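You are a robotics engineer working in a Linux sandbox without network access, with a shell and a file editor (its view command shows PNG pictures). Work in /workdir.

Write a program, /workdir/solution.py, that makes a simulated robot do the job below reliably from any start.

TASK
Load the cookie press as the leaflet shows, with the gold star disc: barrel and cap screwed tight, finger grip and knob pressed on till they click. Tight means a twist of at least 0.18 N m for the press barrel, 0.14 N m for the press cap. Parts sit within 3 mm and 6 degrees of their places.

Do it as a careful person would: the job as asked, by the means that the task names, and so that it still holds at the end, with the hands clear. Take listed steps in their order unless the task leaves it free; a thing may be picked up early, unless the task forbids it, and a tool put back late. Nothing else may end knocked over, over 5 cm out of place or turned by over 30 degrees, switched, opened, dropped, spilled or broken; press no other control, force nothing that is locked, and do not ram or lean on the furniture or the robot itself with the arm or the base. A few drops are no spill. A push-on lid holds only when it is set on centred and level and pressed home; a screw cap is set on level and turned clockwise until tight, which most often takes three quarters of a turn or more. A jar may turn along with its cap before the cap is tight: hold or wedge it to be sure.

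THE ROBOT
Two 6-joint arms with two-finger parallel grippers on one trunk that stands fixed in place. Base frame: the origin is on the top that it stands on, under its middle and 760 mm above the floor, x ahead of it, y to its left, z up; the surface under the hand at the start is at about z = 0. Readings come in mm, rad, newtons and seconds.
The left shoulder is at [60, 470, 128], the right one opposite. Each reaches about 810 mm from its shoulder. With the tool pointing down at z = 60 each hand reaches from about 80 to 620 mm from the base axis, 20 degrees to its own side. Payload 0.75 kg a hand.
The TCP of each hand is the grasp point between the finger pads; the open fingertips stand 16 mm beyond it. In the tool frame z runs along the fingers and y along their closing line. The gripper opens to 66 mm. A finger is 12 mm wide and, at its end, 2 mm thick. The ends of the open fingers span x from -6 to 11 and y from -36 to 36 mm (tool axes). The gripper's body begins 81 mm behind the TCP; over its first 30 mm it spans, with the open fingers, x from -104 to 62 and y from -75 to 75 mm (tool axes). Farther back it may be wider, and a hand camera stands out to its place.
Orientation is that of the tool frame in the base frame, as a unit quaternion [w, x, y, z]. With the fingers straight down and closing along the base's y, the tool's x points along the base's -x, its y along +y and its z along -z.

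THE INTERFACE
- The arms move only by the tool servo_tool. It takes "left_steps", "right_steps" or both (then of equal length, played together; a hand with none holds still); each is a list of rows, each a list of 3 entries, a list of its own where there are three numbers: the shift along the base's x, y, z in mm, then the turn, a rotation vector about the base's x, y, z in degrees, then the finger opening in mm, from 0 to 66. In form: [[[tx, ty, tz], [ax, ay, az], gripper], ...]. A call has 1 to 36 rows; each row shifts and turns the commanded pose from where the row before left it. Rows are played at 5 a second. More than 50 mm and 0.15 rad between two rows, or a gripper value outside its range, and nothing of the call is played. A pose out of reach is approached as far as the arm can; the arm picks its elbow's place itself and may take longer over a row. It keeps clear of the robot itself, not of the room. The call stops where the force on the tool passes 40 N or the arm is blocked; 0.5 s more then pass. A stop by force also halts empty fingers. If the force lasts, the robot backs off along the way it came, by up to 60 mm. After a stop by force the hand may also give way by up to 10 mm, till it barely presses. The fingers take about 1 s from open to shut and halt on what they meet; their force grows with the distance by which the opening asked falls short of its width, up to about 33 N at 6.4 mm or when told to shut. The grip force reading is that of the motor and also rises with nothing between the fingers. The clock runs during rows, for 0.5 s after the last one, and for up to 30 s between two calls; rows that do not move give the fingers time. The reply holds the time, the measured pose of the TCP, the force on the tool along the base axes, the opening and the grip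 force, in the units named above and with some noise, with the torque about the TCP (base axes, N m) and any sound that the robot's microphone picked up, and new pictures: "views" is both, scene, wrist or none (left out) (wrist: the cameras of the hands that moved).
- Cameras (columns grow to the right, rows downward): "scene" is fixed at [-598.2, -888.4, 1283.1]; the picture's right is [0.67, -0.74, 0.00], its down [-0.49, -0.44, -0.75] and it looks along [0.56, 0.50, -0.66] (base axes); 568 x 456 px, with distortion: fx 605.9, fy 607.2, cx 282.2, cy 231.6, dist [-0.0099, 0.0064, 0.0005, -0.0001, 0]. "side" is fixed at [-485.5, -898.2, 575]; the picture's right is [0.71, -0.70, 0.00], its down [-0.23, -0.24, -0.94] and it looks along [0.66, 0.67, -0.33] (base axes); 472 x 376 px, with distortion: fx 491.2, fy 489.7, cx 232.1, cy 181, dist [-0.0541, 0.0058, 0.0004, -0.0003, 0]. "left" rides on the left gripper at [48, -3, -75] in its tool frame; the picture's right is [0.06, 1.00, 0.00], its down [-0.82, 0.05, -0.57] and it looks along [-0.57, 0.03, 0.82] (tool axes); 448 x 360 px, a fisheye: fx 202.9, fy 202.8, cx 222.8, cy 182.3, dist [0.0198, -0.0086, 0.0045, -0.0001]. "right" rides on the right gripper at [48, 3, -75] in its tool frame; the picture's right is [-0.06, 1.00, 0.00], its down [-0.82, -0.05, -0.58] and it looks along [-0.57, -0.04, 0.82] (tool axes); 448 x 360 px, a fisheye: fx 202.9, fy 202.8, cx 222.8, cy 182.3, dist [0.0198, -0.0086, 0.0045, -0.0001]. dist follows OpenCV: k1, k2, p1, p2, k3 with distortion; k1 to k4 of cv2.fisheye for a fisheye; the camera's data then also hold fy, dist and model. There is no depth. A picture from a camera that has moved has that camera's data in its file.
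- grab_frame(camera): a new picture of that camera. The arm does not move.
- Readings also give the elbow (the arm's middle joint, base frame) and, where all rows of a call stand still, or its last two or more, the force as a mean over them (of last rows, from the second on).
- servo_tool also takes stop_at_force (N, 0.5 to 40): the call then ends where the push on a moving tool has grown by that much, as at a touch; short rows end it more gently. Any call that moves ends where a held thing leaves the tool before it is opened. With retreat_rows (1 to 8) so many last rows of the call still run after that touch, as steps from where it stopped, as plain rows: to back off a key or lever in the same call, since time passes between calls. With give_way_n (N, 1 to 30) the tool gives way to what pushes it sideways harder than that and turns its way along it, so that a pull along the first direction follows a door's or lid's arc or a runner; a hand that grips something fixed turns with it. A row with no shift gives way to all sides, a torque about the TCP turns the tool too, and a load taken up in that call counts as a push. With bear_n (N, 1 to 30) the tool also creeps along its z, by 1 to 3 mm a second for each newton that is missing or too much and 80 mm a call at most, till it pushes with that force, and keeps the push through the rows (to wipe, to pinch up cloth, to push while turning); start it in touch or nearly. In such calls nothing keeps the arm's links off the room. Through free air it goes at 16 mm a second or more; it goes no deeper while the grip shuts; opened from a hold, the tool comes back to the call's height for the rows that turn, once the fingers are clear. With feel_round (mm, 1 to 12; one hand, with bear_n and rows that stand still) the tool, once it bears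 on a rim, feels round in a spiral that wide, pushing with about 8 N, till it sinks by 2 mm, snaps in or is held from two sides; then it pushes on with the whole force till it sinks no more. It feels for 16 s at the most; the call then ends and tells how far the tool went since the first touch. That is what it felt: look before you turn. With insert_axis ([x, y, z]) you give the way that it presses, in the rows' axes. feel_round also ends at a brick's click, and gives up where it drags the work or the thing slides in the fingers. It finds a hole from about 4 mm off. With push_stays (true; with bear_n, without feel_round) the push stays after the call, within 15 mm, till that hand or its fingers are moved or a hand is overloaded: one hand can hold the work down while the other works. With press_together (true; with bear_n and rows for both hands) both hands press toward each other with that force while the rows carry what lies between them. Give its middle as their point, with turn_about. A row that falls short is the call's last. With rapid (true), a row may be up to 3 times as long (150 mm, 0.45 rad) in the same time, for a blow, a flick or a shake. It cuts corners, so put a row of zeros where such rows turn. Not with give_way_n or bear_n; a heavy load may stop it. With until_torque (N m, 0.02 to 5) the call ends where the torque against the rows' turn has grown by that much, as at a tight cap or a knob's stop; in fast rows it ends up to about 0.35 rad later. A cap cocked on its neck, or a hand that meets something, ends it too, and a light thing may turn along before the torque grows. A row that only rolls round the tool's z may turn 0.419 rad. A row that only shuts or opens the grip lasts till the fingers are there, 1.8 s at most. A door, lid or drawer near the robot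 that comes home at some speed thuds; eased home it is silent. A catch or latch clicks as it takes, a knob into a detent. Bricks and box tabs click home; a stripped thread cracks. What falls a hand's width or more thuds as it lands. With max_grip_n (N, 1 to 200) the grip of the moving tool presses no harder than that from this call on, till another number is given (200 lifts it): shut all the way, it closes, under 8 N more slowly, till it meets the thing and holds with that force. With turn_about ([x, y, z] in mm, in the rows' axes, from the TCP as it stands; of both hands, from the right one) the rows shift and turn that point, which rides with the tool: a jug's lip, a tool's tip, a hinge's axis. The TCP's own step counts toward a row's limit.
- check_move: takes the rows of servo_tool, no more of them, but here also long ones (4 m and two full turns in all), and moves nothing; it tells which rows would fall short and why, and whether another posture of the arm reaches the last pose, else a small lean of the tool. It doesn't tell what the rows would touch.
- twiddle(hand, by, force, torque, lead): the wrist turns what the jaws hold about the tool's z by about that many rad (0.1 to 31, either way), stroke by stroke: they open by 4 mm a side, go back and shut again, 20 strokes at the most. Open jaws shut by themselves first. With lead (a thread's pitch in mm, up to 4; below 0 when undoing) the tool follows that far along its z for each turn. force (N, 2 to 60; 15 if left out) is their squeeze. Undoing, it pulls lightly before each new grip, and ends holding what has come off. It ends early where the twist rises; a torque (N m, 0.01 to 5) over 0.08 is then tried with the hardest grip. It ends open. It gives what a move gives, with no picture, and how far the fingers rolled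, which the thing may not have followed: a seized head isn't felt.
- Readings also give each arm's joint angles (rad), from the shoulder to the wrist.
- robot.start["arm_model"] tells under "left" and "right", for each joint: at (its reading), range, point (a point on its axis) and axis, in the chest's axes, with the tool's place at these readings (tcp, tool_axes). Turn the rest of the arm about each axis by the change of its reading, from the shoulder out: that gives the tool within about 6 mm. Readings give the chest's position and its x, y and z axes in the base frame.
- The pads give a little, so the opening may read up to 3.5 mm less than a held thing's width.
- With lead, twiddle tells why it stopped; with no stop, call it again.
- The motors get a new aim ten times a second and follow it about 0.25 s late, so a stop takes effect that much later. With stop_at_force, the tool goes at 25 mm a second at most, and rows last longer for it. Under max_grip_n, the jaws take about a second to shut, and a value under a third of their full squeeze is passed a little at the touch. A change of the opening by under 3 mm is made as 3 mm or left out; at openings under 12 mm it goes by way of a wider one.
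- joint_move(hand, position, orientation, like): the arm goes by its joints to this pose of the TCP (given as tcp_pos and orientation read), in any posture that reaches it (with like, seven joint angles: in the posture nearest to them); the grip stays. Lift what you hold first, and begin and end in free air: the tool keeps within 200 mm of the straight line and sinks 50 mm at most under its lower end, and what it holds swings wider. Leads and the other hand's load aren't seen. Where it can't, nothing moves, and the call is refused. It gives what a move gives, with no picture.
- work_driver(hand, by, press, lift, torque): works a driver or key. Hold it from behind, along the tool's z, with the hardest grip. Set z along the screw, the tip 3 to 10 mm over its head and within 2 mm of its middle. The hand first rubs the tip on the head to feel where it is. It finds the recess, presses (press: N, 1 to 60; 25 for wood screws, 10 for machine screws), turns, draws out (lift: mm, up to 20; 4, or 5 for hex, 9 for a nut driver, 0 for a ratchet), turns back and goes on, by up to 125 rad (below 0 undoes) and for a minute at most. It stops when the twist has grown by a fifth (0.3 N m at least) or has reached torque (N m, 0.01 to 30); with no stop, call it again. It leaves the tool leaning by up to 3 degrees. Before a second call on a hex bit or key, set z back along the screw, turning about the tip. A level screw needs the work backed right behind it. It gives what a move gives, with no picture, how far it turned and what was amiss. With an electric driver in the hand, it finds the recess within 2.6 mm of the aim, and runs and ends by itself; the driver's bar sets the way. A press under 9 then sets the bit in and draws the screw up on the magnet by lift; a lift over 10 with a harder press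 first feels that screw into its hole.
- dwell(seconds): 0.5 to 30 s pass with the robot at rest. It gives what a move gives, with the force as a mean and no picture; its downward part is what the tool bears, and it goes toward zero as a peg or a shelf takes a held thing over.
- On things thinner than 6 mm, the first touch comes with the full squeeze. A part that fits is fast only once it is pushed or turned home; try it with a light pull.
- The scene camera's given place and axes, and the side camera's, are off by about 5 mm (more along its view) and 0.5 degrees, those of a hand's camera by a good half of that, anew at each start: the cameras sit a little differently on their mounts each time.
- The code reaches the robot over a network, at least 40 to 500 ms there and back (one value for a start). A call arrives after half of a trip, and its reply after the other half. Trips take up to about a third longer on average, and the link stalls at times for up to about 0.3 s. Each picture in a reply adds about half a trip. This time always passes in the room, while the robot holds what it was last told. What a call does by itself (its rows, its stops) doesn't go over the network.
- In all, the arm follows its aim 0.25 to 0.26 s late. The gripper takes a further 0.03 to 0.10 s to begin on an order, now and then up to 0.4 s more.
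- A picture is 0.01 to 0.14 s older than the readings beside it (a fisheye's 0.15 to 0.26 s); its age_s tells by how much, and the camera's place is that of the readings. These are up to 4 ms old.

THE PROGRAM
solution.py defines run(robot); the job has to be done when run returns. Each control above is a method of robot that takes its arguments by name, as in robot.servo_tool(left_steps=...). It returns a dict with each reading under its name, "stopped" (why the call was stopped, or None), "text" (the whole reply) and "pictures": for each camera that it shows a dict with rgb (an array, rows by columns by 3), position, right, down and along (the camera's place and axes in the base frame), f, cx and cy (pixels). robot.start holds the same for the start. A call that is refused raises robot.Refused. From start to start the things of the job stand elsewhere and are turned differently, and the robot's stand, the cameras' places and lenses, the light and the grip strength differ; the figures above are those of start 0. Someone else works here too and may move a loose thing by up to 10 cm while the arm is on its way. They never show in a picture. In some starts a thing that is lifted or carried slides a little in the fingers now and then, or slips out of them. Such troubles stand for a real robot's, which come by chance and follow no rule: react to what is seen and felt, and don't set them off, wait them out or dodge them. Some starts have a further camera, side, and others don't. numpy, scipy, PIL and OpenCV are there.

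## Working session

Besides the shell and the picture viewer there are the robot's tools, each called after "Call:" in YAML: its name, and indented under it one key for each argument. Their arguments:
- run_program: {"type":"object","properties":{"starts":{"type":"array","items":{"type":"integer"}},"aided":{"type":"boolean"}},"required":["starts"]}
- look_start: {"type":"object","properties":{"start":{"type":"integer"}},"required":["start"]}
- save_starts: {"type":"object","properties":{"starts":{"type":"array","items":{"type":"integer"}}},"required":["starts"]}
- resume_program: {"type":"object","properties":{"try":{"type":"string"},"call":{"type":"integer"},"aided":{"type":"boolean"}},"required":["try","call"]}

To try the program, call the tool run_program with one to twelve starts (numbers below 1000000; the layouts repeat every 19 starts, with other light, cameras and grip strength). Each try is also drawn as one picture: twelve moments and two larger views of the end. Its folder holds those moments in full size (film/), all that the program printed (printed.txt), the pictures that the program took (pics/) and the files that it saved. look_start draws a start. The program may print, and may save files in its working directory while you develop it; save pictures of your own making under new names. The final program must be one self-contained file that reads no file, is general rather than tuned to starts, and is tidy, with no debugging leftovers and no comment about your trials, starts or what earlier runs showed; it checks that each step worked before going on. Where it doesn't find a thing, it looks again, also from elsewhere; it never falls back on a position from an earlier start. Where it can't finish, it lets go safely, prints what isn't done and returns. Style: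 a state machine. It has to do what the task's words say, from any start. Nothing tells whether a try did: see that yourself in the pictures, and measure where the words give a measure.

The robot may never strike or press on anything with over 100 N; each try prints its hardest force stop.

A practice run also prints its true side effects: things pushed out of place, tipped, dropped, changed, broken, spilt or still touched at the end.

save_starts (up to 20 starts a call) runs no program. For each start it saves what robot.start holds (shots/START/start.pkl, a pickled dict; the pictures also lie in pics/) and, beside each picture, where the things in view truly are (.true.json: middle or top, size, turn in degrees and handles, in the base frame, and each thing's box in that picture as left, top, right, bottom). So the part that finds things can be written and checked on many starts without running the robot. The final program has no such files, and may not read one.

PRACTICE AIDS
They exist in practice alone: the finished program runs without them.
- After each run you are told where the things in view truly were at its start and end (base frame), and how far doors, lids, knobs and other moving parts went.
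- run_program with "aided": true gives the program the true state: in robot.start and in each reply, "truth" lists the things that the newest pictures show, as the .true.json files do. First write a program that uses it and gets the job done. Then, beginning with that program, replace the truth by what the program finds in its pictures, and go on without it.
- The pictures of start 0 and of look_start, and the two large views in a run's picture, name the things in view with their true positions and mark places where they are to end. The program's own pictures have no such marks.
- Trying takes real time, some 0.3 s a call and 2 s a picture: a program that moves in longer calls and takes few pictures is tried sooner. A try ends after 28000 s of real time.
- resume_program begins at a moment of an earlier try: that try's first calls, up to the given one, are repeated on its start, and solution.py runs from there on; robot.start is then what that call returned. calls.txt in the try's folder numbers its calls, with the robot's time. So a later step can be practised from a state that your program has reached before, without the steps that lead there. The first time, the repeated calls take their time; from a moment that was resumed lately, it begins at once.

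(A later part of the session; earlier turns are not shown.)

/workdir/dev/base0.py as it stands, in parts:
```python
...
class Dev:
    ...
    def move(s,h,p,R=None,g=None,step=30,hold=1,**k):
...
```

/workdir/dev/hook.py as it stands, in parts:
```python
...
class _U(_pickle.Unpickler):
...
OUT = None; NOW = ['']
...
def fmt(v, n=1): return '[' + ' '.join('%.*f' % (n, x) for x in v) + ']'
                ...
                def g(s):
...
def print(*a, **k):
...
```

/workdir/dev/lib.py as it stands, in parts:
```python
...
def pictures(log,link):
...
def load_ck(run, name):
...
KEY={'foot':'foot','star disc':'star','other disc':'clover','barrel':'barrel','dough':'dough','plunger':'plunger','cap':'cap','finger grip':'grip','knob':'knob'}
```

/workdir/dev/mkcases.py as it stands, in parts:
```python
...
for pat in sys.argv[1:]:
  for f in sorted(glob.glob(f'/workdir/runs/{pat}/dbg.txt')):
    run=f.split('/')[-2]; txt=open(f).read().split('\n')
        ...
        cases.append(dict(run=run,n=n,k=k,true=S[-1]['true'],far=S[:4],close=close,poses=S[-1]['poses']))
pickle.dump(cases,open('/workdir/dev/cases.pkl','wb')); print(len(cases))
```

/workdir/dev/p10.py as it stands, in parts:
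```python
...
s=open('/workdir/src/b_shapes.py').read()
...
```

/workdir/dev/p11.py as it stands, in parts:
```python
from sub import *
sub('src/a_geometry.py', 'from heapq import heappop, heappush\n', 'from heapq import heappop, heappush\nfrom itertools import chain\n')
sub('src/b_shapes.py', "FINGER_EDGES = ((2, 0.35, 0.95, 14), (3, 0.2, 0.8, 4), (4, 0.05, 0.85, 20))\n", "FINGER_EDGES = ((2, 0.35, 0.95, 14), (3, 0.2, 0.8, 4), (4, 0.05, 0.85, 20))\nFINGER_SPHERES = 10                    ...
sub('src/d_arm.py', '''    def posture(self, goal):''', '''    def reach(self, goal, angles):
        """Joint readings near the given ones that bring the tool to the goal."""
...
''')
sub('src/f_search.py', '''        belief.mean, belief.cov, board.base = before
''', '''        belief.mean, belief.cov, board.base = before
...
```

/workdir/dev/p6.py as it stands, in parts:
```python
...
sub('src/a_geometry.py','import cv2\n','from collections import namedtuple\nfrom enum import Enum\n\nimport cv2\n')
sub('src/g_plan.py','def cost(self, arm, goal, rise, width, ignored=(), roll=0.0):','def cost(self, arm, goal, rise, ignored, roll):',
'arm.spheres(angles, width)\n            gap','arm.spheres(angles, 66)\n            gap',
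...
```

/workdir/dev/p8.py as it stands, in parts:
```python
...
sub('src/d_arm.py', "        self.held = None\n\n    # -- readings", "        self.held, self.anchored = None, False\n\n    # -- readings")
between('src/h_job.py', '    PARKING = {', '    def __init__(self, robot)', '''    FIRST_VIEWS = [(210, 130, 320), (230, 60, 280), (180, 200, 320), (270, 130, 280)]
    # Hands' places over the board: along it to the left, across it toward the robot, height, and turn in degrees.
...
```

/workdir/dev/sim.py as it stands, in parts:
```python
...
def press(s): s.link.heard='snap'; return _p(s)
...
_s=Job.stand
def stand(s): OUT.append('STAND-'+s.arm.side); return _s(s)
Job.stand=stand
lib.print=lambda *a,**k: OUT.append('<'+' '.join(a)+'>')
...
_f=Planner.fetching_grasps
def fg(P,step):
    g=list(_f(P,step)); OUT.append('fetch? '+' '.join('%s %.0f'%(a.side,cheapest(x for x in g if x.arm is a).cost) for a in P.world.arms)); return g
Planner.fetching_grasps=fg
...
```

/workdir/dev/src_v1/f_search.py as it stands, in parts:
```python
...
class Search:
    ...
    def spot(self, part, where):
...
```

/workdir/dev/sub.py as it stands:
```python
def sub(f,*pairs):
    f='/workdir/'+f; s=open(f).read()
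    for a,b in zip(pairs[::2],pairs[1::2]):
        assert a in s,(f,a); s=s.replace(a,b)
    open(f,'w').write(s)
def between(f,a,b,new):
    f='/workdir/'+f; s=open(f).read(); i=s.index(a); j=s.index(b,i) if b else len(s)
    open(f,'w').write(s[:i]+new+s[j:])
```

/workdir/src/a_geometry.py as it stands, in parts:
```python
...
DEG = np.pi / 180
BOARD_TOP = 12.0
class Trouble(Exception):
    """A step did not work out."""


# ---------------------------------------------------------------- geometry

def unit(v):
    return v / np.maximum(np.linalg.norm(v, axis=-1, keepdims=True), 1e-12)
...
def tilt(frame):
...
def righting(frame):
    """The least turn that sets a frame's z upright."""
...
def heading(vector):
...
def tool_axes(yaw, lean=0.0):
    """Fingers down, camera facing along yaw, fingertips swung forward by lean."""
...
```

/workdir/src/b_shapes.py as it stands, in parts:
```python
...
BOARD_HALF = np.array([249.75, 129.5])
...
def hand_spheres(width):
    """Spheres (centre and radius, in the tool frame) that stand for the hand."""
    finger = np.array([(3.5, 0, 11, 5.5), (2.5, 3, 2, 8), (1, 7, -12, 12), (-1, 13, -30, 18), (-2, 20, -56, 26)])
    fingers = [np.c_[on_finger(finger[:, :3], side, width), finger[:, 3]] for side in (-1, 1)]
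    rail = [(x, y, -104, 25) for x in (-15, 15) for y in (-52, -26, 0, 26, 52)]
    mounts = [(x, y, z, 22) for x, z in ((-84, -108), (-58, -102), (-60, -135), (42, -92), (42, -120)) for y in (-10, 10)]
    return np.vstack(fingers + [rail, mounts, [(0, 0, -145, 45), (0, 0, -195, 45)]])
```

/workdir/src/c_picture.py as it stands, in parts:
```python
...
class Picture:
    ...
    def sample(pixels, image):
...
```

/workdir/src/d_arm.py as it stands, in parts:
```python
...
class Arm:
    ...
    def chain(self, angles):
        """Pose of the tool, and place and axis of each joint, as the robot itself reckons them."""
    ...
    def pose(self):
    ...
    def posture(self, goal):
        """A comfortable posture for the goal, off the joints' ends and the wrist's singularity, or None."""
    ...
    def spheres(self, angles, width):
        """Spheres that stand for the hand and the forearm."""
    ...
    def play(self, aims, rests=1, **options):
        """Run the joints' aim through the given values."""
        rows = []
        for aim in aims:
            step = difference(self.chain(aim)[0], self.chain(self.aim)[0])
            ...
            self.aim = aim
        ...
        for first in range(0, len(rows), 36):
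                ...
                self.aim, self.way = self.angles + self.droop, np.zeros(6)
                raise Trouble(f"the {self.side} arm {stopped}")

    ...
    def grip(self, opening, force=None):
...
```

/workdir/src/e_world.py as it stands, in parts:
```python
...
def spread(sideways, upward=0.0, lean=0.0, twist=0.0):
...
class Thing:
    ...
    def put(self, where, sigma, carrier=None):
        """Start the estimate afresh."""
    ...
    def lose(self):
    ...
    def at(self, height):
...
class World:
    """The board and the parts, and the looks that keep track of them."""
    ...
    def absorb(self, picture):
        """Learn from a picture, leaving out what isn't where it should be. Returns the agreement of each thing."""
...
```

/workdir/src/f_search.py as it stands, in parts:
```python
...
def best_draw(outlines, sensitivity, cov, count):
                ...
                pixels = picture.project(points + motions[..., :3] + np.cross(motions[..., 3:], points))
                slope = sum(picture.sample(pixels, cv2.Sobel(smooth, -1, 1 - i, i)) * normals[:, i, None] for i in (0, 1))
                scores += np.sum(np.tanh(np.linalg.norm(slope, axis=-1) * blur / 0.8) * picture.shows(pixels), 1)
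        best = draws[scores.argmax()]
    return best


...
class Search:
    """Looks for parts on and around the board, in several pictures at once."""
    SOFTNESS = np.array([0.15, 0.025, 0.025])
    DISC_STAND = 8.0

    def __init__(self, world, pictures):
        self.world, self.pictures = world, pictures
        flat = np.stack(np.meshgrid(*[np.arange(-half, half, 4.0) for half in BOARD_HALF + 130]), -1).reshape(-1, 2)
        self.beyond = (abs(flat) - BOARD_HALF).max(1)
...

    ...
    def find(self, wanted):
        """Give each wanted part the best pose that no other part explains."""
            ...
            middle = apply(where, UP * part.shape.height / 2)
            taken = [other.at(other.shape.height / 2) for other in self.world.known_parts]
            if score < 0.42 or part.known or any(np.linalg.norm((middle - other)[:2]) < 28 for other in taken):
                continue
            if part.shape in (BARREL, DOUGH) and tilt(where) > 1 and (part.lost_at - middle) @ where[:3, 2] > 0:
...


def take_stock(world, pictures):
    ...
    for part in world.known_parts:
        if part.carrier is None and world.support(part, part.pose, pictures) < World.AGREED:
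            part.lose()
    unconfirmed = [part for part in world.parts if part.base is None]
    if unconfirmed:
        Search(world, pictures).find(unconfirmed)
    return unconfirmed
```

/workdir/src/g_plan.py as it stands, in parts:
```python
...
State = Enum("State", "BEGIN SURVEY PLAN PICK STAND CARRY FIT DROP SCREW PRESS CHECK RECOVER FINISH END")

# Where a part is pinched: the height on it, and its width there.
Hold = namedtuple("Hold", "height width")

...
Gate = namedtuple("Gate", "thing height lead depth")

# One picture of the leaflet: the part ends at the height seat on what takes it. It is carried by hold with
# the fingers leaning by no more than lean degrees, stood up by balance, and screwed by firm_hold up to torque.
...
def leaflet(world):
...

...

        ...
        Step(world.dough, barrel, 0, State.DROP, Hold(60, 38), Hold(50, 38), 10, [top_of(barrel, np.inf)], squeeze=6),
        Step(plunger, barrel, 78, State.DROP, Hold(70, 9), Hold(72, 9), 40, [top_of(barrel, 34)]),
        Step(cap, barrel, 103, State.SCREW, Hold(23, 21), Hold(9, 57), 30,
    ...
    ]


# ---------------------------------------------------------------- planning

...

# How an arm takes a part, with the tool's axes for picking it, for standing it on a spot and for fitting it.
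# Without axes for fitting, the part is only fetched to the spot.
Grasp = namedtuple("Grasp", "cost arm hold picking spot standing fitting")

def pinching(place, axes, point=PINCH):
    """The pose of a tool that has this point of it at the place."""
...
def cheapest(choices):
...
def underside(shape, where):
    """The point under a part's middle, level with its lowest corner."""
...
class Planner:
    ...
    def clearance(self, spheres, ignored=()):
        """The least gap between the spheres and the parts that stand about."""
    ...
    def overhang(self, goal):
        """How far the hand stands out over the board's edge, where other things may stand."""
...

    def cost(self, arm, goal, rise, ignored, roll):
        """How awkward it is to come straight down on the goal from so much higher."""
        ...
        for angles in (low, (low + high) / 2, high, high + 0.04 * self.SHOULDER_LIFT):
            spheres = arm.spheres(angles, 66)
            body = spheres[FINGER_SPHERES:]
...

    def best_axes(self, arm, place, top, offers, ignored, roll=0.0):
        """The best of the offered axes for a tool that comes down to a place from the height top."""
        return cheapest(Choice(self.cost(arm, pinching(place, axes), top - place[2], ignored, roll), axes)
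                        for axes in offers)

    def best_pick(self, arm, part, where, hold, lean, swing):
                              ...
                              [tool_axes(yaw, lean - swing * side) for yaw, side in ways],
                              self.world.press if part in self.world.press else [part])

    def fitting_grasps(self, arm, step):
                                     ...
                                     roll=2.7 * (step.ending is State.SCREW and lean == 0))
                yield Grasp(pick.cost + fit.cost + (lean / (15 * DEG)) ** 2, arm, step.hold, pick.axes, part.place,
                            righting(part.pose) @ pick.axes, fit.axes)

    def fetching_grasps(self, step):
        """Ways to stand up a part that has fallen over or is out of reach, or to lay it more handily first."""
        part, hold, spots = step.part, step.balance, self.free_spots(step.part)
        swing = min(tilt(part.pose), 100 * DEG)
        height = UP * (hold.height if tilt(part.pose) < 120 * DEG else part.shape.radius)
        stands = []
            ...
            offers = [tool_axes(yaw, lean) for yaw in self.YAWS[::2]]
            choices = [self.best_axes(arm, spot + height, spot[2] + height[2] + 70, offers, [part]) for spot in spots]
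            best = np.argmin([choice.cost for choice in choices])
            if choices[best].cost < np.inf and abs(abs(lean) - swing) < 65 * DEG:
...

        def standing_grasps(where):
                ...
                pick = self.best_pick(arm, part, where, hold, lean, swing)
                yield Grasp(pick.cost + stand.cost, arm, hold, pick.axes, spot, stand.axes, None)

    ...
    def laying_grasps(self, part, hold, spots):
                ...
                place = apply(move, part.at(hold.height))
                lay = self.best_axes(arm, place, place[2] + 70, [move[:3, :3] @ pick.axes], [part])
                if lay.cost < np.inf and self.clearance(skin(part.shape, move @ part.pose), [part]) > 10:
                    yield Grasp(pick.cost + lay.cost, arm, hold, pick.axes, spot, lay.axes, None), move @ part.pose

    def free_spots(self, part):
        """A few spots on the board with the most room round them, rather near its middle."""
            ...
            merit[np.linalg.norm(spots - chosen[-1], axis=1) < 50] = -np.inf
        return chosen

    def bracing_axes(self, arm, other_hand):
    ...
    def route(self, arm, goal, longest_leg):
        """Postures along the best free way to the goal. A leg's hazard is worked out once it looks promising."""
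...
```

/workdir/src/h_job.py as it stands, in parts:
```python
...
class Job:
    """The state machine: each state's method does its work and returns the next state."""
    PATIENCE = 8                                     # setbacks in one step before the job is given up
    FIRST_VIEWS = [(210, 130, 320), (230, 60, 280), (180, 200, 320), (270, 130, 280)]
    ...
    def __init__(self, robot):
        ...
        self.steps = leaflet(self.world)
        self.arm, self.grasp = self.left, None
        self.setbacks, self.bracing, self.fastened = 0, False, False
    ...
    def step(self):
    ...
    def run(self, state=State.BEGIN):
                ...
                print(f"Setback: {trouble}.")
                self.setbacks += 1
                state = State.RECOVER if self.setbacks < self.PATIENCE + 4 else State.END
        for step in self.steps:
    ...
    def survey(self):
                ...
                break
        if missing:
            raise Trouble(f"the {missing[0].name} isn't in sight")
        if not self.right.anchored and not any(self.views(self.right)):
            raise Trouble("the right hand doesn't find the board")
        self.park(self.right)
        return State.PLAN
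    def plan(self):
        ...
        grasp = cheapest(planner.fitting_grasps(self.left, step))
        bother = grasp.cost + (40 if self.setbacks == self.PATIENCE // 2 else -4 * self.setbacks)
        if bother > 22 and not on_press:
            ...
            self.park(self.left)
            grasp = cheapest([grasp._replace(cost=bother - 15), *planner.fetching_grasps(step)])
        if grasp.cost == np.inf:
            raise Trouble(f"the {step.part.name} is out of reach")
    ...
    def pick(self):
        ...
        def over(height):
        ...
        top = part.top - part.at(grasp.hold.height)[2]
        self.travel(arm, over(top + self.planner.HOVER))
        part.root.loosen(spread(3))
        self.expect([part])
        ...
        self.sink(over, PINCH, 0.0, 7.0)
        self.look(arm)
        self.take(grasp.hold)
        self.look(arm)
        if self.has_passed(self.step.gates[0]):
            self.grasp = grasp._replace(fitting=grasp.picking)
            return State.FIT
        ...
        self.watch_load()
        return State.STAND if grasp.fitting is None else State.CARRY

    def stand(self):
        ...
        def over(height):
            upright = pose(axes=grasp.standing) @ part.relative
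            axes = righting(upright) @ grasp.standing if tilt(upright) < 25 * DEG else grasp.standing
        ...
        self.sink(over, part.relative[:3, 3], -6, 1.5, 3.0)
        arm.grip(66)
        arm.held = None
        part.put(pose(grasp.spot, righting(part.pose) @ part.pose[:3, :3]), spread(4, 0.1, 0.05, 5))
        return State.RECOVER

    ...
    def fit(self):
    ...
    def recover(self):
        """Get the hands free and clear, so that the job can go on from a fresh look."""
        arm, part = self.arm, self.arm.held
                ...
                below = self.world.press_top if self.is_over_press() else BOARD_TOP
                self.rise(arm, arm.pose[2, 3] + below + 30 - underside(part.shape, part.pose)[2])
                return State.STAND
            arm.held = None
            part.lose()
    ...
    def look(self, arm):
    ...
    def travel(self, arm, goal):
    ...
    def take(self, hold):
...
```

```bash
cd /workdir/dev; rm -rf src_v2; cp -r ../src src_v2; cat > /tmp/ed.py <<'EOF'
import sys; sys.path.insert(0,'/workdir/dev')
from sub import *
sub('src/a_geometry.py','''    """A step did not work out."""
''','''    """A step did not work out."""


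class Knock(Trouble):
    """An arm ran into something."""
''')
sub('src/d_arm.py','''                raise Trouble(f"the {self.side} arm {stopped}")''','''                raise (Trouble if "left the tool" in stopped else Knock)(f"the {self.side} arm {stopped}")''')
sub('src/f_search.py','''    DISC_STAND = 8.0
''','''    DISC_STAND = 8.0
    AREA = BOARD_HALF + 90                             # farther out, the hand would meet other things
''','BOARD_HALF + 130','self.AREA','score < 0.42','score < self.LEAST_SCORE','''    DISC_STAND = 8.0
''','''    DISC_STAND = 8.0
    LEAST_SCORE = 0.43
''')
sub('src/g_plan.py','''# Where a part is pinched: the height on it, and its width there.
Hold = namedtuple("Hold", "height width")''','''# Where a part is pinched: the height on it, its width there, and how wide the fingers come up to it.
Hold = namedtuple("Hold", "height width opening", defaults=(66,))''',
'Hold(70, 9), Hold(72, 9), 40','Hold(70, 9), Hold(72, 9, 36), 40',
'def cost(self, arm, goal, rise, ignored, roll):','def cost(self, arm, goal, rise, ignored, opening=66, roll=0.0):',
'spheres = arm.spheres(angles, 66)','spheres = arm.spheres(angles, opening)',
'offers, ignored, roll=0.0):','offers, ignored, **manner):',
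'top - place[2], ignored, roll), axes)','top - place[2], ignored, **manner), axes)',
'''                              self.world.press if part in self.world.press else [part])
''','''                              self.world.press if part in self.world.press else [part], opening=hold.opening)

    def viewpoint(self, arm, part):
        """A pose of the hand close over a part, clear of it whichever way up it is, or None."""
        offers = [tool_axes(yaw, lean * DEG) for yaw in self.YAWS[::2] for lean in (0, 25, 50)]
        for rise in (45, 95):
            place = np.r_[underside(part.shape, part.pose)[:2], BOARD_TOP + part.shape.height + rise]
            choice = self.best_axes(arm, place, place[2] + 10, offers, [])
            if choice.cost < np.inf:
                return pinching(place, choice.axes)
        return None
''',
'''            choices = [self.best_axes(arm, spot + height, spot[2] + height[2] + 70, offers, [part]) for spot in spots]
''','''            choices = [self.best_axes(arm, place, place[2] + 70, offers, [part], opening=hold.opening)
                       for place in spots + height]
''',
'''[move[:3, :3] @ pick.axes], [part])''','''[move[:3, :3] @ pick.axes], [part],
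                                     opening=hold.opening)''')
sub('src/h_job.py','PATIENCE = 8  ','PATIENCE = 12 ',
'''                self.setbacks += 1
                state = State.RECOVER if self.setbacks < self.PATIENCE + 4 else State.END''',
'''                self.setbacks += self.PATIENCE // 2 if isinstance(trouble, Knock) else 1
                state = State.RECOVER if self.setbacks < 2 * self.PATIENCE else State.END''',
'''        if missing:
            raise Trouble(f"the {missing[0].name} isn't in sight")
''','''        if missing:
            raise Trouble(f"the {missing[0].name} isn't in sight")
        if self.step.part.lost_at is not None and self.step.part.carrier is None:
            self.inspect(self.step.part, pictures)
''',
'40 if self.setbacks == self.PATIENCE // 2 else','40 if self.setbacks % 5 == 4 else',
'''        self.travel(arm, over(top + self.planner.HOVER))
''','''        if arm.opening != grasp.hold.opening:
            arm.grip(grasp.hold.opening)
        self.travel(arm, over(top + self.planner.HOVER))
''',
'''        arm.grip(66)
        arm.held = None
        part.put(pose(grasp.spot, righting(part.pose) @ part.pose[:3, :3]), spread(4, 0.1, 0.05, 5))
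''','''        arm.grip(grasp.hold.opening)
        arm.held = None
        part.lose()
''',
'''        arm.grip(66)
        self.rise(arm, max(200, arm.pose[2, 3] + 20))
''','''        if arm.opening == 0:
            arm.grip(self.grasp.hold.opening)
        self.rise(arm, max(200, arm.pose[2, 3] + 20))
        arm.grip(66)
''',
'''< World.AGREED:
            raise Trouble(f"the {parts[0].name} isn't where it was")
''','''< World.AGREED:
            if parts[0] not in self.world.press:
                parts[0].lose()
            raise Trouble(f"the {parts[0].name} isn't where it was")

    def inspect(self, part, pictures):
        """Search for a stray part once more with a picture from close by, which tells how it lies."""
        goal = self.planner.viewpoint(self.left, part)
        if goal is not None:
            self.travel(self.left, goal)
            picture = self.left.picture()
            part.lose()
            self.world.absorb(picture)
            Search(self.world, pictures[-3:] + [picture]).find([part])
        if not part.known:
            raise Trouble(f"the {part.name} isn't where it seemed to be")
''')
EOF
python3 /tmp/ed.py; cd /workdir; ./build.sh; awk 'length>120{print FILENAME": "FNR": "length}' src/*.py
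```

```text
1942 solution.py
src/b_shapes.py: 169: 122
src/f_search.py: 35: 122
src/f_search.py: 149: 123
```

```bash
cd /workdir/dev; cat > /tmp/ed.py <<'EOF'
import sys; sys.path.insert(0,'/workdir/dev')
from sub import *
sub('src/h_job.py','''        if arm.opening == 0:
            arm.grip(self.grasp.hold.opening)
''','''        arm.grip(arm.opening or self.grasp.hold.opening)
''')
sub('src/b_shapes.py','''    mounts = [(x, y, z, 22) for x, z in ((-84, -108), (-58, -102), (-60, -135), (42, -92), (42, -120)) for y in (-10, 10)]
''','''    mounts = [(x, y, z, 22) for x, z in ((-84, -108), (-58, -102), (-60, -135), (42, -92), (42, -120))
              for y in (-10, 10)]
''')
sub('src/f_search.py','''                slope = sum(picture.sample(pixels, cv2.Sobel(smooth, -1, 1 - i, i)) * normals[:, i, None] for i in (0, 1))
''','''                slope = sum(picture.sample(pixels, cv2.Sobel(smooth, -1, 1 - i, i)) * normals[:, i, None]
                            for i in (0, 1))
''','''            taken = [other.at(other.shape.height / 2) for other in self.world.known_parts]
            if score < self.LEAST_SCORE or part.known or any(np.linalg.norm((middle - other)[:2]) < 28 for other in taken):
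''','''            taken = any(np.linalg.norm((middle - other.at(other.shape.height / 2))[:2]) < 28
                        for other in self.world.known_parts)
            if score < self.LEAST_SCORE or part.known or taken:
''')
sub('dev/sim.py',"def stand(s): OUT.append('STAND-'+s.arm.side); return _s(s)","""def stand(s):
    OUT.append('STAND-'+s.arm.side); r=_s(s); s.step.part.put(pose(s.grasp.spot),spread(0)); return r""")
EOF
python3 /tmp/ed.py; cd /workdir; ./build.sh; cd dev; export OMP_NUM_THREADS=1; (timeout 550 python3 sim.py 0 38 4 > /tmp/s1.txt &) ; timeout 550 python3 sim.py 21 57 4; cat /tmp/s1.txt
```

```text
1944 solution.py
21 21s star:0/r28 barr:0/r21 MOVE dough [226 190] doug:0/r20 plun:2/r20 cap:0/r24 fing:14/r11 knob:8/r19 
25 22s star:0/r26 barr:0/r21 doug:0/r22 MOVE plunger [274 23] plun:0/r19 cap:0/r19 fing:13/r12 knob:2/r18 
33 23s star:0/r26 barr:0/r21 doug:0/r18 plun:0/r20 cap:0/r22 fing:13/r12 MOVE knob [150 -126] knob:4/r21 
41 94s star:0/r26 barr:0/r21 doug:0/r22 plun:2/r20 MOVE foot [233 -36] cap:5/r21 fing:3/r22 fetch? left inf right 10 STAND-right @stand>stand>travel>travel>route>route <Setback: the right hand finds no free way.> LEFT 1
45 17s star:0/r27 barr:0/r21 doug:0/r20 plun:4/r21 cap:1/r20 fing:14/r11 MOVE knob [135 -205] knob:7/r20 
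49 23s MOVE star disc [205 185] star:6/r16 barr:0/r21 doug:0/r19 plun:0/r21 cap:0/r21 fing:14/r11 knob:1/r19 
0 18s star:0/r27 barr:0/r21 doug:0/r19 plun:4/r21 cap:1/r20 fing:12/r13 knob:7/r19 
4 24s star:0/r26 barr:0/r21 doug:0/r22 plun:0/r20 cap:0/r23 fing:14/r12 knob:2/r20 
8 24s star:0/r26 barr:0/r21 doug:0/r22 plun:0/r18 cap:0/r18 fing:13/r12 knob:2/r20 
16 22s star:0/r26 barr:0/r20 doug:0/r19 plun:1/r18 cap:0/r19 fing:13/r12 knob:2/r21 
20 22s star:0/r25 barr:0/r21 doug:0/r22 plun:2/r19 cap:0/r26 fing:14/r11 MOVE knob [231 -100] knob:2/r21 
24 20s star:0/r26 barr:0/r21 MOVE dough [352 180] doug:1/r21 plun:3/r21 cap:0/r19 fing:13/r12 knob:5/r19 
28 20s star:0/r26 barr:0/r21 doug:0/r19 plun:2/r20 MOVE cap [231 -25] cap:2/r22 fing:13/r12 knob:4/r24 
32 23s star:1/r26 barr:0/r21 doug:0/r22 plun:0/r20 cap:0/r23 fing:13/r11 MOVE knob [238 -27] knob:0/r17 
```

```bash
cd /workdir; ls runs/022_start59*/ck | sort -n | tail -22 | tr '\n' ' '; echo; ls runs/022_start61*/ck | sort -n | tail -42 | tr '\n' ' '; echo;  ls runs/022_start51*/ck | sort -n | tail -42 | tr '\n' ' '; ls -d runs/022*
```

```text
310_PLAN.pkl 327_CARRY.pkl 336_FIT.pkl 374_DROP.pkl 377_CHECK.pkl 378_PICK.pkl 378_PLAN.pkl 398_CARRY.pkl 402_RECOVER.pkl 404_SURVEY.pkl 412_PLAN.pkl 413_RECOVER.pkl 415_SURVEY.pkl 421_PLAN.pkl 422_RECOVER.pkl 424_SURVEY.pkl 430_PLAN.pkl 431_RECOVER.pkl 433_SURVEY.pkl 439_PLAN.pkl 440_RECOVER.pkl 442_FINISH.pkl 
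473_CHECK.pkl 474_PICK.pkl 474_PLAN.pkl 493_CARRY.pkl 500_FIT.pkl 537_SCREW.pkl 611_CHECK.pkl 614_PICK.pkl 614_PLAN.pkl 632_CARRY.pkl 641_FIT.pkl 680_PRESS.pkl 700_CHECK.pkl 702_PICK.pkl 702_PLAN.pkl 716_CARRY.pkl 721_RECOVER.pkl 724_SURVEY.pkl 732_PICK.pkl 732_PLAN.pkl 737_RECOVER.pkl 739_SURVEY.pkl 745_PICK.pkl 745_PLAN.pkl 749_RECOVER.pkl 751_SURVEY.pkl 757_PICK.pkl 757_PLAN.pkl 761_RECOVER.pkl 763_SURVEY.pkl 769_PLAN.pkl 770_PICK.pkl 772_RECOVER.pkl 775_SURVEY.pkl 781_PICK.pkl 781_PLAN.pkl 785_RECOVER.pkl 787_SURVEY.pkl 793_PICK.pkl 793_PLAN.pkl 797_RECOVER.pkl 799_FINISH.pkl 
208_FIT.pkl 240_DROP.pkl 243_CHECK.pkl 244_PICK.pkl 244_PLAN.pkl 266_CARRY.pkl 275_FIT.pkl 303_DROP.pkl 306_CHECK.pkl 307_PICK.pkl 307_PLAN.pkl 322_CARRY.pkl 329_FIT.pkl 372_SCREW.pkl 443_CHECK.pkl 445_PICK.pkl 445_PLAN.pkl 460_CARRY.pkl 469_FIT.pkl 503_PRESS.pkl 521_CHECK.pkl 523_PICK.pkl 523_PLAN.pkl 537_CARRY.pkl 538_RECOVER.pkl 541_SURVEY.pkl 549_PLAN.pkl 550_PICK.pkl 552_RECOVER.pkl 555_SURVEY.pkl 561_PLAN.pkl 562_PICK.pkl 564_RECOVER.pkl 567_SURVEY.pkl 573_PLAN.pkl 574_PICK.pkl 578_RECOVER.pkl 581_SURVEY.pkl 587_PLAN.pkl 588_PICK.pkl 590_RECOVER.pkl 593_FINISH.pkl runs/022_start48
runs/022_start50
runs/022_start51
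runs/022_start53
runs/022_start55
runs/022_start56
runs/022_start58
runs/022_start59
runs/022_start60
runs/022_start61
runs/022_start62
runs/022_start66
```

```bash
cd /workdir/dev; export OMP_NUM_THREADS=1; WHY=1 timeout 550 python3 sim.py 41 42 | cut -c1-200
```

```text
20 yaw -144 lean 20
   [250 -158 74] [0.84 0.20 1.88 0.36 1.19 1.11] room 28.0 grip 33 elbow 274 ground 28
   [167 101 74] [1.47 0.70 1.06 -0.28 1.16 -2.21] room 27.7 grip 28 elbow 53 ground 28
     [250 -158 99] 35 from start 0 to goal inf
     [250 -158 124] 39 from start 0 to goal inf
     [250 -158 149] 44 from start 0 to goal inf
     [250 -158 174] 51 from start 0 to goal inf
     [250 -158 199] 57 from start 0 to goal inf
     [250 -158 224] 69 from start 0 to goal inf
     [250 -158 249] 85 from start 0 to goal inf
     [250 -158 274] 100 from start 0 to goal inf
     [250 -158 299] 100 from start 0 to goal inf
     [250 -158 324] 100 from start 0 to goal inf
     [167 101 99] 38 from start inf to goal 0
     [167 101 124] 27 from start inf to goal 0
     [190 -158 134] 32 from start 0 to goal inf
     [253 -155 110] 37 from start 0 to goal inf
     [253 -155 147] 46 from start 0 to goal inf
     [250 -158 183] 50 from start 0 to goal inf
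     [245 -163 219] 66 from start 0 to goal inf
     [168 104 132] 31 from start inf to goal 0
0.1 [168 104 132] grip 40 elbow 31 ground 86
0.2 [167 100 190] grip 69 elbow 13 ground 144
0.3 [166 91 248] plunger 90 elbow 9 ground 201
0.4 [165 76 304] foot 100 elbow 16 ground 258
0.5 [163 56 358] foot 100 elbow 18 ground 313
```

```bash
cd /workdir; grep -H "MOVED" runs/0{19,20,21,22}*/dbg.txt | sed 's/runs\///; s/\/dbg.txt//' | cut -c1-150 | awk '{k=$1; sub(/:.*/,"",k); if (!(k in s)) {s[k]=1; print}}'
```

```text
021_start40:325 MOVED cap [179.0, -66.0, 26.0] [177.0, -147.0, 26.0] tilt 0 hand [229 -44 147]
021_start43:213 MOVED foot [218.0, 33.0, 26.0] [232.0, 31.0, 26.0] tilt 0 hand [220 32 94]
021_start45:197 MOVED dough [281.0, 203.0, 51.0] [318.0, 128.0, 51.0] tilt 0 hand [199 12 181]
022_start48:439 MOVED grip [285.0, 79.0, 18.0] [273.0, -3.0, 18.0] tilt 0 hand [293 80 145]
022_start50:327 MOVED cap [157.0, -34.0, 26.0] [219.0, -27.0, 26.0] tilt 0 hand [214 -9 146]
022_start58:101 MOVED dough [227.0, 267.0, 51.0] [163.0, 355.0, 41.0] tilt 170 hand [278 187 142]
022_start60:46 MOVED star [169.0, 165.0, 13.0] [190.0, 207.0, 13.0] tilt 0 hand [174 59 258]
```

```bash
cd /workdir/dev; cat > /tmp/ed.py <<'EOF'
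import sys; sys.path.insert(0,'/workdir/dev')
from sub import *
sub('src/g_plan.py','''# How an arm takes a part, with the tool's axes for picking it, for standing it on a spot and for fitting it.
# Without axes for fitting, the part is only fetched to the spot.
Grasp = namedtuple("Grasp", "cost arm hold picking spot standing fitting")''',
'''# How an arm takes a part, with the tool's axes for picking it and for placing it, on a spot or else on the press.
Grasp = namedtuple("Grasp", "cost arm hold picking placing spot", defaults=(None,))''',
'''arm, step.hold, pick.axes, part.place,
                            righting(part.pose) @ pick.axes, fit.axes)''','''arm, step.hold, pick.axes, fit.axes)''',
'''yield Grasp(pick.cost + stand.cost, arm, hold, pick.axes, spot, stand.axes, None)''','''yield Grasp(pick.cost + stand.cost, arm, hold, pick.axes, stand.axes, spot)''',
'''pick.axes, spot, lay.axes, None)''','''pick.axes, lay.axes, spot)''',
'''            best = np.argmin([choice.cost for choice in choices])''','''            best = np.argmin([choice.cost for choice in choices] + np.linalg.norm(spots - part.place, axis=1) / 30)''',
'''        return chosen
''','''        return np.array(chosen)
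''')
sub('src/h_job.py','grasp._replace(fitting=grasp.picking)','grasp._replace(placing=grasp.picking)',
'State.STAND if grasp.fitting is None else State.CARRY','State.CARRY if grasp.spot is None else State.STAND',
'grasp.standing','grasp.placing','grasp.fitting','grasp.placing',
'''        self.look(arm)
        self.take(grasp.hold)
''','''        self.look(arm)
        self.source = underside(part.shape, part.pose)
        self.take(grasp.hold)
''',
'self.arm, self.grasp = self.left, None','self.arm, self.grasp, self.source = self.left, None, None',
'''part.pose)[2])
                return State.STAND''','''part.pose)[2])
                self.grasp = self.grasp._replace(placing=self.grasp.picking, spot=self.source)
                return State.STAND''',
'''"""Get the hands free and clear, so that the job can go on from a fresh look."""''','''"""Put back what is held and get the hands clear, so that the job can go on from a fresh look."""''')
EOF
python3 /tmp/ed.py; cd /workdir; ./build.sh; grep -n "standing\b\|\.fitting\b" src/*.py; cd dev; export OMP_NUM_THREADS=1; (timeout 550 python3 sim.py 41 42 > /tmp/s1.txt &) ; cat > t35.py <<'EOF'
from lib import *
import time
for run,ck in (('022_start59','412_PLAN'),('022_start61','732_PLAN'),('022_start51','549_PLAN'),('022_start60',None),('022_start66',None)):
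  for c in [ck] if ck else [f.split('/')[-1][:-4] for f in sorted(glob.glob(f'/workdir/runs/{run}/ck/*_PLAN.pkl'))]:
    G=Grasp
    import lib; lib.Grasp=namedtuple('Grasp','a b c d e f g')
    J,st,T=load_ck(run,c); lib.Grasp=G; J.steps=leaflet(J.world)[7-len(J.steps):]
    if not J.steps or J.step.part.lost_at is None: continue
    p=J.step.part; t0=time.time(); g=J.planner.viewpoint(J.left,p)
    print(run,c,p.name,fmt(p.place,0),'t%.0f'%(tilt(p.pose)/DEG),'view',None if g is None else (fmt(g[:3,3],0),'yaw %.0f lean %.0f over %.0f'%(heading(-g[:3,0])/DEG,180-tilt(g)/DEG,J.planner.overhang(g)),len(J.planner.route(J.left,g,np.inf))),'%.1fs'%(time.time()-t0))
    if ck:
        t0=time.time(); gr=cheapest(J.planner.fetching_grasps(J.step)); print('   fetch %.1f'%gr.cost, gr.cost<np.inf and gr.arm.side,'%.1fs'%(time.time()-t0))
EOF
python3 t35.py; sleep 100; cat /tmp/s1.txt
```

```text
1944 solution.py
src/e_world.py:17:def standing(inside, outside, tilts=(0,)):
src/e_world.py:164:            Thing(belief, "foot", FOOT, (0.6, 2, 1.5), COPPER, standing([(27, 20)], [(42, 8), (9, 8)])),
src/e_world.py:165:            Thing(belief, "star disc", DISC, (0.5, 1, 2), GOLD, standing([(19, 2)], [(31, 0)])),
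src/e_world.py:166:            Thing(belief, "other disc", DISC, (0.5, 2, 1), SILVER, standing([(19, 2)], [(31, 0)])),
src/e_world.py:167:            Thing(belief, "barrel", BARREL, (1, 2, 1.5), STEEL, standing([(18, 115)], [(31, 115), (31, 0)]),
src/e_world.py:169:            Thing(belief, "dough", DOUGH, (1, 1.5, 2.5), PALE, standing([(13, 78), (10, 15)], [(29, 76), (29, 2)]),
src/e_world.py:171:            Thing(belief, "plunger", PLUNGER, (1, 2, 1), WHITE, standing([(16, 8)], [(30, 4)]),
src/e_world.py:173:            Thing(belief, "cap", CAP, (0.6, 2, 1.5), COPPER, standing([(23, 15), (13, 16)], [(38, 8)], (0, 143, 180)),
src/e_world.py:176:            Thing(belief, "knob", KNOB, (1, 1, 0.5), SLATE, standing([(11, 23)], [(24, 23)], (0, 180)),
022_start59 412_PLAN plunger [270 -67 36] t100 view ('[219 -48 177]', 'yaw -72 lean 25 over -15', 1) 0.4s
   fetch inf False 5.6s
022_start61 732_PLAN knob [234 23 12] t0 view ('[235 20 101]', 'yaw -72 lean 0 over -38', 2) 0.7s
   fetch 0.1 left 8.4s
022_start51 549_PLAN knob [284 -221 10] t68 view ('[288 -200 99]', 'yaw -72 lean 50 over 70', 2) 1.2s
   fetch 16.5 right 7.4s
022_start60 350_PLAN plunger [273 -79 12] t0 view ('[272 -77 177]', 'yaw -72 lean 25 over 3', 1) 0.3s
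022_start60 431_PLAN cap [138 -74 12] t0 view ('[140 -77 97]', 'yaw -48 lean 0 over 17', 2) 0.7s
022_start60 45_PLAN star disc [165 157 19] t1 view ('[168 157 71]', 'yaw -0 lean 0 over -38', 1) 0.5s
022_start60 57_PLAN star disc [186 199 19] t5 view ('[184 198 71]', 'yaw 24 lean 25 over 2', 1) 0.4s
022_start60 734_PLAN knob [124 -115 22] t68 view ('[137 -121 101]', 'yaw -96 lean 25 over 23', 2) 0.7s
022_start60 780_PLAN knob [140 -42 12] t0 view ('[139 -44 101]', 'yaw -120 lean 0 over 19', 3) 2.2s
022_start60 80_PLAN star disc [187 200 20] t4 view ('[185 199 71]', 'yaw 24 lean 25 over 1', 1) 0.5s
022_start66 349_PLAN cap [292 -11 12] t0 view ('[293 -14 97]', 'yaw -72 lean 0 over 9', 2) 1.0s
022_start66 43_PLAN star disc [152 174 22] t5 view ('[155 172 71]', 'yaw -24 lean 0 over 20', 1) 0.6s
022_start66 512_PLAN finger grip [266 3 12] t0 view ('[266 -0 80]', 'yaw -96 lean 0 over -19', 2) 1.1s
41 32s star:0/r28 barr:0/r21 doug:0/r22 plun:2/r20 MOVE foot [233 -36] cap:5/r21 fing:3/r22 fetch? left inf right 12 STAND-right {right 0/24 grip 58 elbow 5 ground 162 at [154 45 190]} knob:4/r5 
```

```bash
cd /workdir/dev; export OMP_NUM_THREADS=1; python3 pics.py 022_start59 2 0.7 406 408 410 411 2>&1 | tail -1; cat > t36.py <<'EOF'
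from lib import *
import lib
G=Grasp; lib.Grasp=namedtuple('Grasp','a b c d e f g')
J,st,T=load_ck('022_start59','412_PLAN'); lib.Grasp=G; J.steps=leaflet(J.world)[7-len(J.steps):]
for p in J.world.known_parts: print(p.name,fmt(p.place,0),fmt(p.pose[:3,2],2))
P=J.planner; p=J.step.part
for h in (72,60,50,85,95):
  for arm in J.link.arms:
    for side in (-1,1):
        o=[]
        for lean in range(-60,70,15):
            g=pinching(p.at(h),tool_axes(heading(p.pose[:3,2]*side),lean*DEG)); a=arm.posture(g)
            if a is None: o.append('--'); continue
            sp=arm.spheres(a,36); per={KEY[q.name]:P.clearance(sp,[r for r in P.world.parts if r is not q]) for q in P.world.known_parts if q is not p}; k=min(per,key=per.get)
            o.append('%s%.0f/%.0f'%(k[:2],per[k],P.cost(arm,g,60,[p],36)))
        print(h,arm.side,side,*o)
EOF
python3 t36.py
```

```text
KeyError: 'pictures'
foot [218 46 12] [-0.00 0.00 1.00]
star disc [219 47 23] [0.02 -0.00 1.00]
other disc [141 226 20] [0.00 0.00 1.00]
barrel [218 46 26] [-0.00 -0.00 1.00]
dough [218 47 26] [0.00 0.00 1.00]
plunger [270 -67 36] [-0.93 0.32 -0.17]
cap [176 -70 12] [0.00 0.00 1.00]
finger grip [324 50 12] [0.00 0.00 1.00]
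knob [272 -159 12] [-0.00 0.00 1.00]
72 left -1 -- -- -- ca-6/inf ba-12/inf ba-12/inf ca-7/inf ca-11/inf ca-12/inf
72 left 1 ca-12/inf ca-12/inf ca-9/inf ba-12/inf ba-12/inf ca-6/inf -- -- --
72 right -1 ca-8/inf ca-6/inf ca-6/inf ca-6/inf ba-12/inf ba-12/inf ca-7/inf ca-11/inf ca-12/inf
72 right 1 ca-12/inf ca-12/inf ca-9/inf ba-12/inf ba-12/inf ca-6/inf ca-6/inf ca-6/inf ca-7/inf
60 left -1 -- -- -- ca-2/inf ba-9/inf ba-9/inf ba-9/inf ca-6/inf ca-10/inf
60 left 1 ca-15/inf ca-9/inf ba-7/inf ba-11/inf ba-11/inf ca-1/inf -- -- --
60 right -1 ca-1/inf ca-1/inf ca-1/inf ca-2/inf ba-9/inf ba-9/inf ba-9/inf ca-6/inf ca-10/inf
60 right 1 ca-15/inf ca-9/inf ba-7/inf ba-11/inf ba-11/inf ca-1/inf ca-1/inf ca-1/inf ca-1/inf
50 left -1 -- -- -- ca7/inf ba-4/inf ba-12/inf ba-12/inf ba-0/inf ca-7/inf
50 left 1 ca-14/inf ca-4/inf ba-10/inf ba-11/inf ba-7/inf ca8/20 -- -- --
50 right -1 ca8/inf ca8/15 ca8/14 ca7/14 ba-4/inf ba-12/inf ba-12/inf ba-0/inf ca-7/inf
50 right 1 ca-14/inf ca-4/inf ba-10/inf ba-10/inf ba-7/inf ca8/13 ca8/13 ca8/14 ca9/23
85 left -1 -- -- ca-6/inf ba-7/inf ba-11/inf ba-11/inf ca-9/inf ca-9/inf ca-8/inf
85 left 1 ca-8/inf ca-8/inf ca-11/inf ba-9/inf ba-9/inf ba-9/inf ca-6/inf -- --
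85 right -1 ca-8/inf ca-8/inf ca-6/inf ba-7/inf ba-11/inf ba-11/inf ca-9/inf ca-9/inf ca-8/inf
85 right 1 ca-8/inf ca-8/inf ca-11/inf ba-9/inf ba-9/inf ba-9/inf ca-6/inf ca-7/inf ca-8/inf
95 left -1 -- -- ca-11/inf ba-10/inf ba-10/inf ca-9/inf ca-7/inf ca-8/inf ca-8/inf
95 left 1 ca-10/inf ca-8/inf ca-8/inf ca-7/inf ba-12/inf ba-12/inf ca-11/inf -- --
95 right -1 ca-10/inf ca-8/inf ca-11/inf ba-10/inf ba-10/inf ca-9/inf ca-7/inf ca-8/inf ca-8/inf
95 right 1 ca-10/inf ca-8/inf ca-8/inf ca-7/inf ba-12/inf ba-12/inf ca-11/inf ca-10/inf ca-8/inf
```

View /workdir/v/a.png

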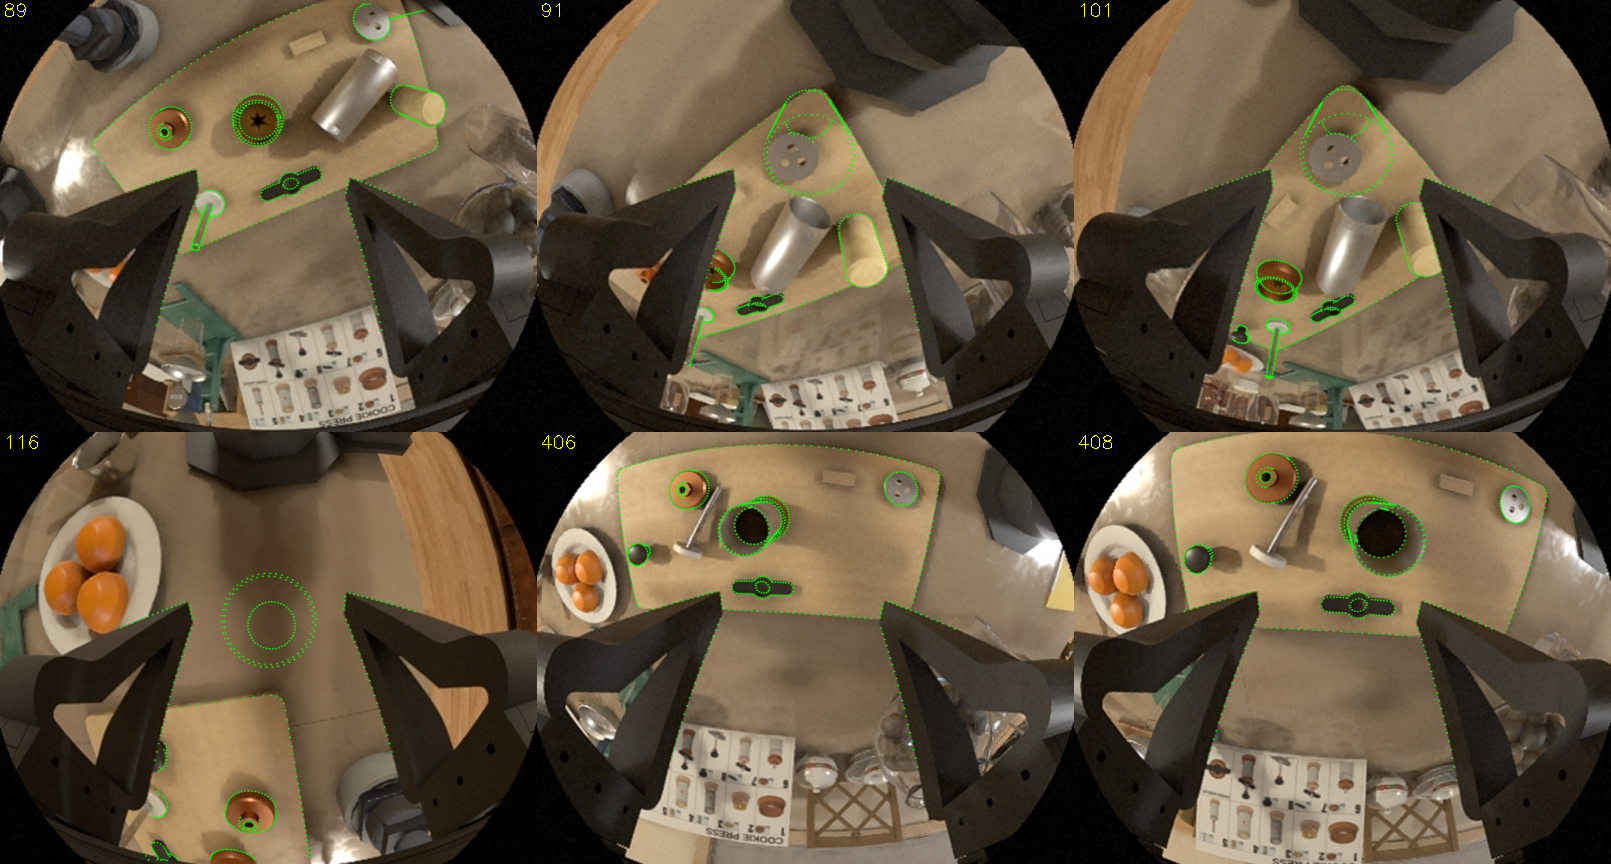

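```bash
cd /workdir/dev; cat > /tmp/ed.py <<'EOF'
import sys; sys.path.insert(0,'/workdir/dev')
from sub import *
between('src/g_plan.py','# One picture of the leaflet','# ---------------------------------------------------------------- planning','''# One picture of the leaflet: the part ends at the height seat on what takes it. It is carried by hold with the
# fingers leaning by no more than lean degrees, stood up by one of the balances, and screwed by firm_hold up to torque.
Step = namedtuple("Step", "part onto seat ending hold balances lean gates squeeze torque firm_hold",
                  defaults=(200, None, None))


def leaflet(world):
    foot, barrel, plunger, cap = world.foot, world.barrel, world.plunger, world.cap

    def top_of(thing, depth, lead=0):
        return Gate(thing, thing.shape.height, lead, depth)

    return [
        Step(world.star, foot, 12, State.DROP, Hold(2, 49), [Hold(2, 49)], 20,
             [top_of(foot, np.inf)], squeeze=20),
        Step(barrel, foot, 14, State.SCREW, Hold(58, 50), [Hold(76, 50)], 0,
             [top_of(foot, 2.5)], torque=0.18, firm_hold=Hold(34, 50)),
        Step(world.dough, barrel, 0, State.DROP, Hold(60, 38), [Hold(50, 38)], 10,
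             [top_of(barrel, np.inf)], squeeze=6),
        Step(plunger, barrel, 78, State.DROP, Hold(70, 9), [Hold(72, 9, 36), Hold(48, 9, 36)], 40,
             [top_of(barrel, 34)]),
        Step(cap, barrel, 103, State.SCREW, Hold(23, 21), [Hold(9, 57)], 30,
             [top_of(plunger, 30, lead=15), top_of(barrel, 2.5)], torque=0.14, firm_hold=Hold(23, 21)),
        Step(world.grip, cap, 16, State.PRESS, Hold(7, 32), [Hold(6, 32, 56)], 20,
             [top_of(plunger, 15), top_of(cap, 3)]),
        Step(world.knob, plunger, 96, State.PRESS, Hold(23, 35), [Hold(22, 35, 60)], 40,
             [top_of(plunger, 3)]),
    ]


''')
sub('src/g_plan.py','def fetching_grasps(self, step):','def fetching_grasps(self, part, hold):',
'''        part, hold, spots = step.part, step.balance, self.free_spots(step.part)
        swing = min(tilt(part.pose), 100 * DEG)
''','''        spots, swing = self.free_spots(part), min(tilt(part.pose), 100 * DEG)
''')
sub('src/h_job.py','''            grasp = cheapest([grasp._replace(cost=bother - 15), *planner.fetching_grasps(step)])
''','''            fetches = (planner.fetching_grasps(step.part, hold) for hold in step.balances)
            grasp = cheapest(chain([grasp._replace(cost=bother - 15)], *fetches))
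''')
sub('dev/sim.py','def fg(P,step):\n    g=list(_f(P,step))','def fg(P,*a):\n    g=list(_f(P,*a))')
sub('dev/t35.py','J.planner.fetching_grasps(J.step)','chain(*(J.planner.fetching_grasps(p,h) for h in J.step.balances))')
EOF
python3 /tmp/ed.py; cd /workdir; ./build.sh; cd dev;  export OMP_NUM_THREADS=1; python3 t35.py | head -6
```

```text
1949 solution.py
022_start59 412_PLAN plunger [270 -67 36] t100 view ('[219 -48 177]', 'yaw -72 lean 25 over -15', 1) 0.5s
   fetch 30.3 right 11.7s
022_start61 732_PLAN knob [234 23 12] t0 view ('[235 20 101]', 'yaw -72 lean 0 over -38', 2) 0.8s
   fetch 0.1 left 8.7s
022_start51 549_PLAN knob [284 -221 10] t68 view ('[288 -200 99]', 'yaw -72 lean 50 over 70', 2) 1.3s
   fetch 16.3 right 7.3s
```

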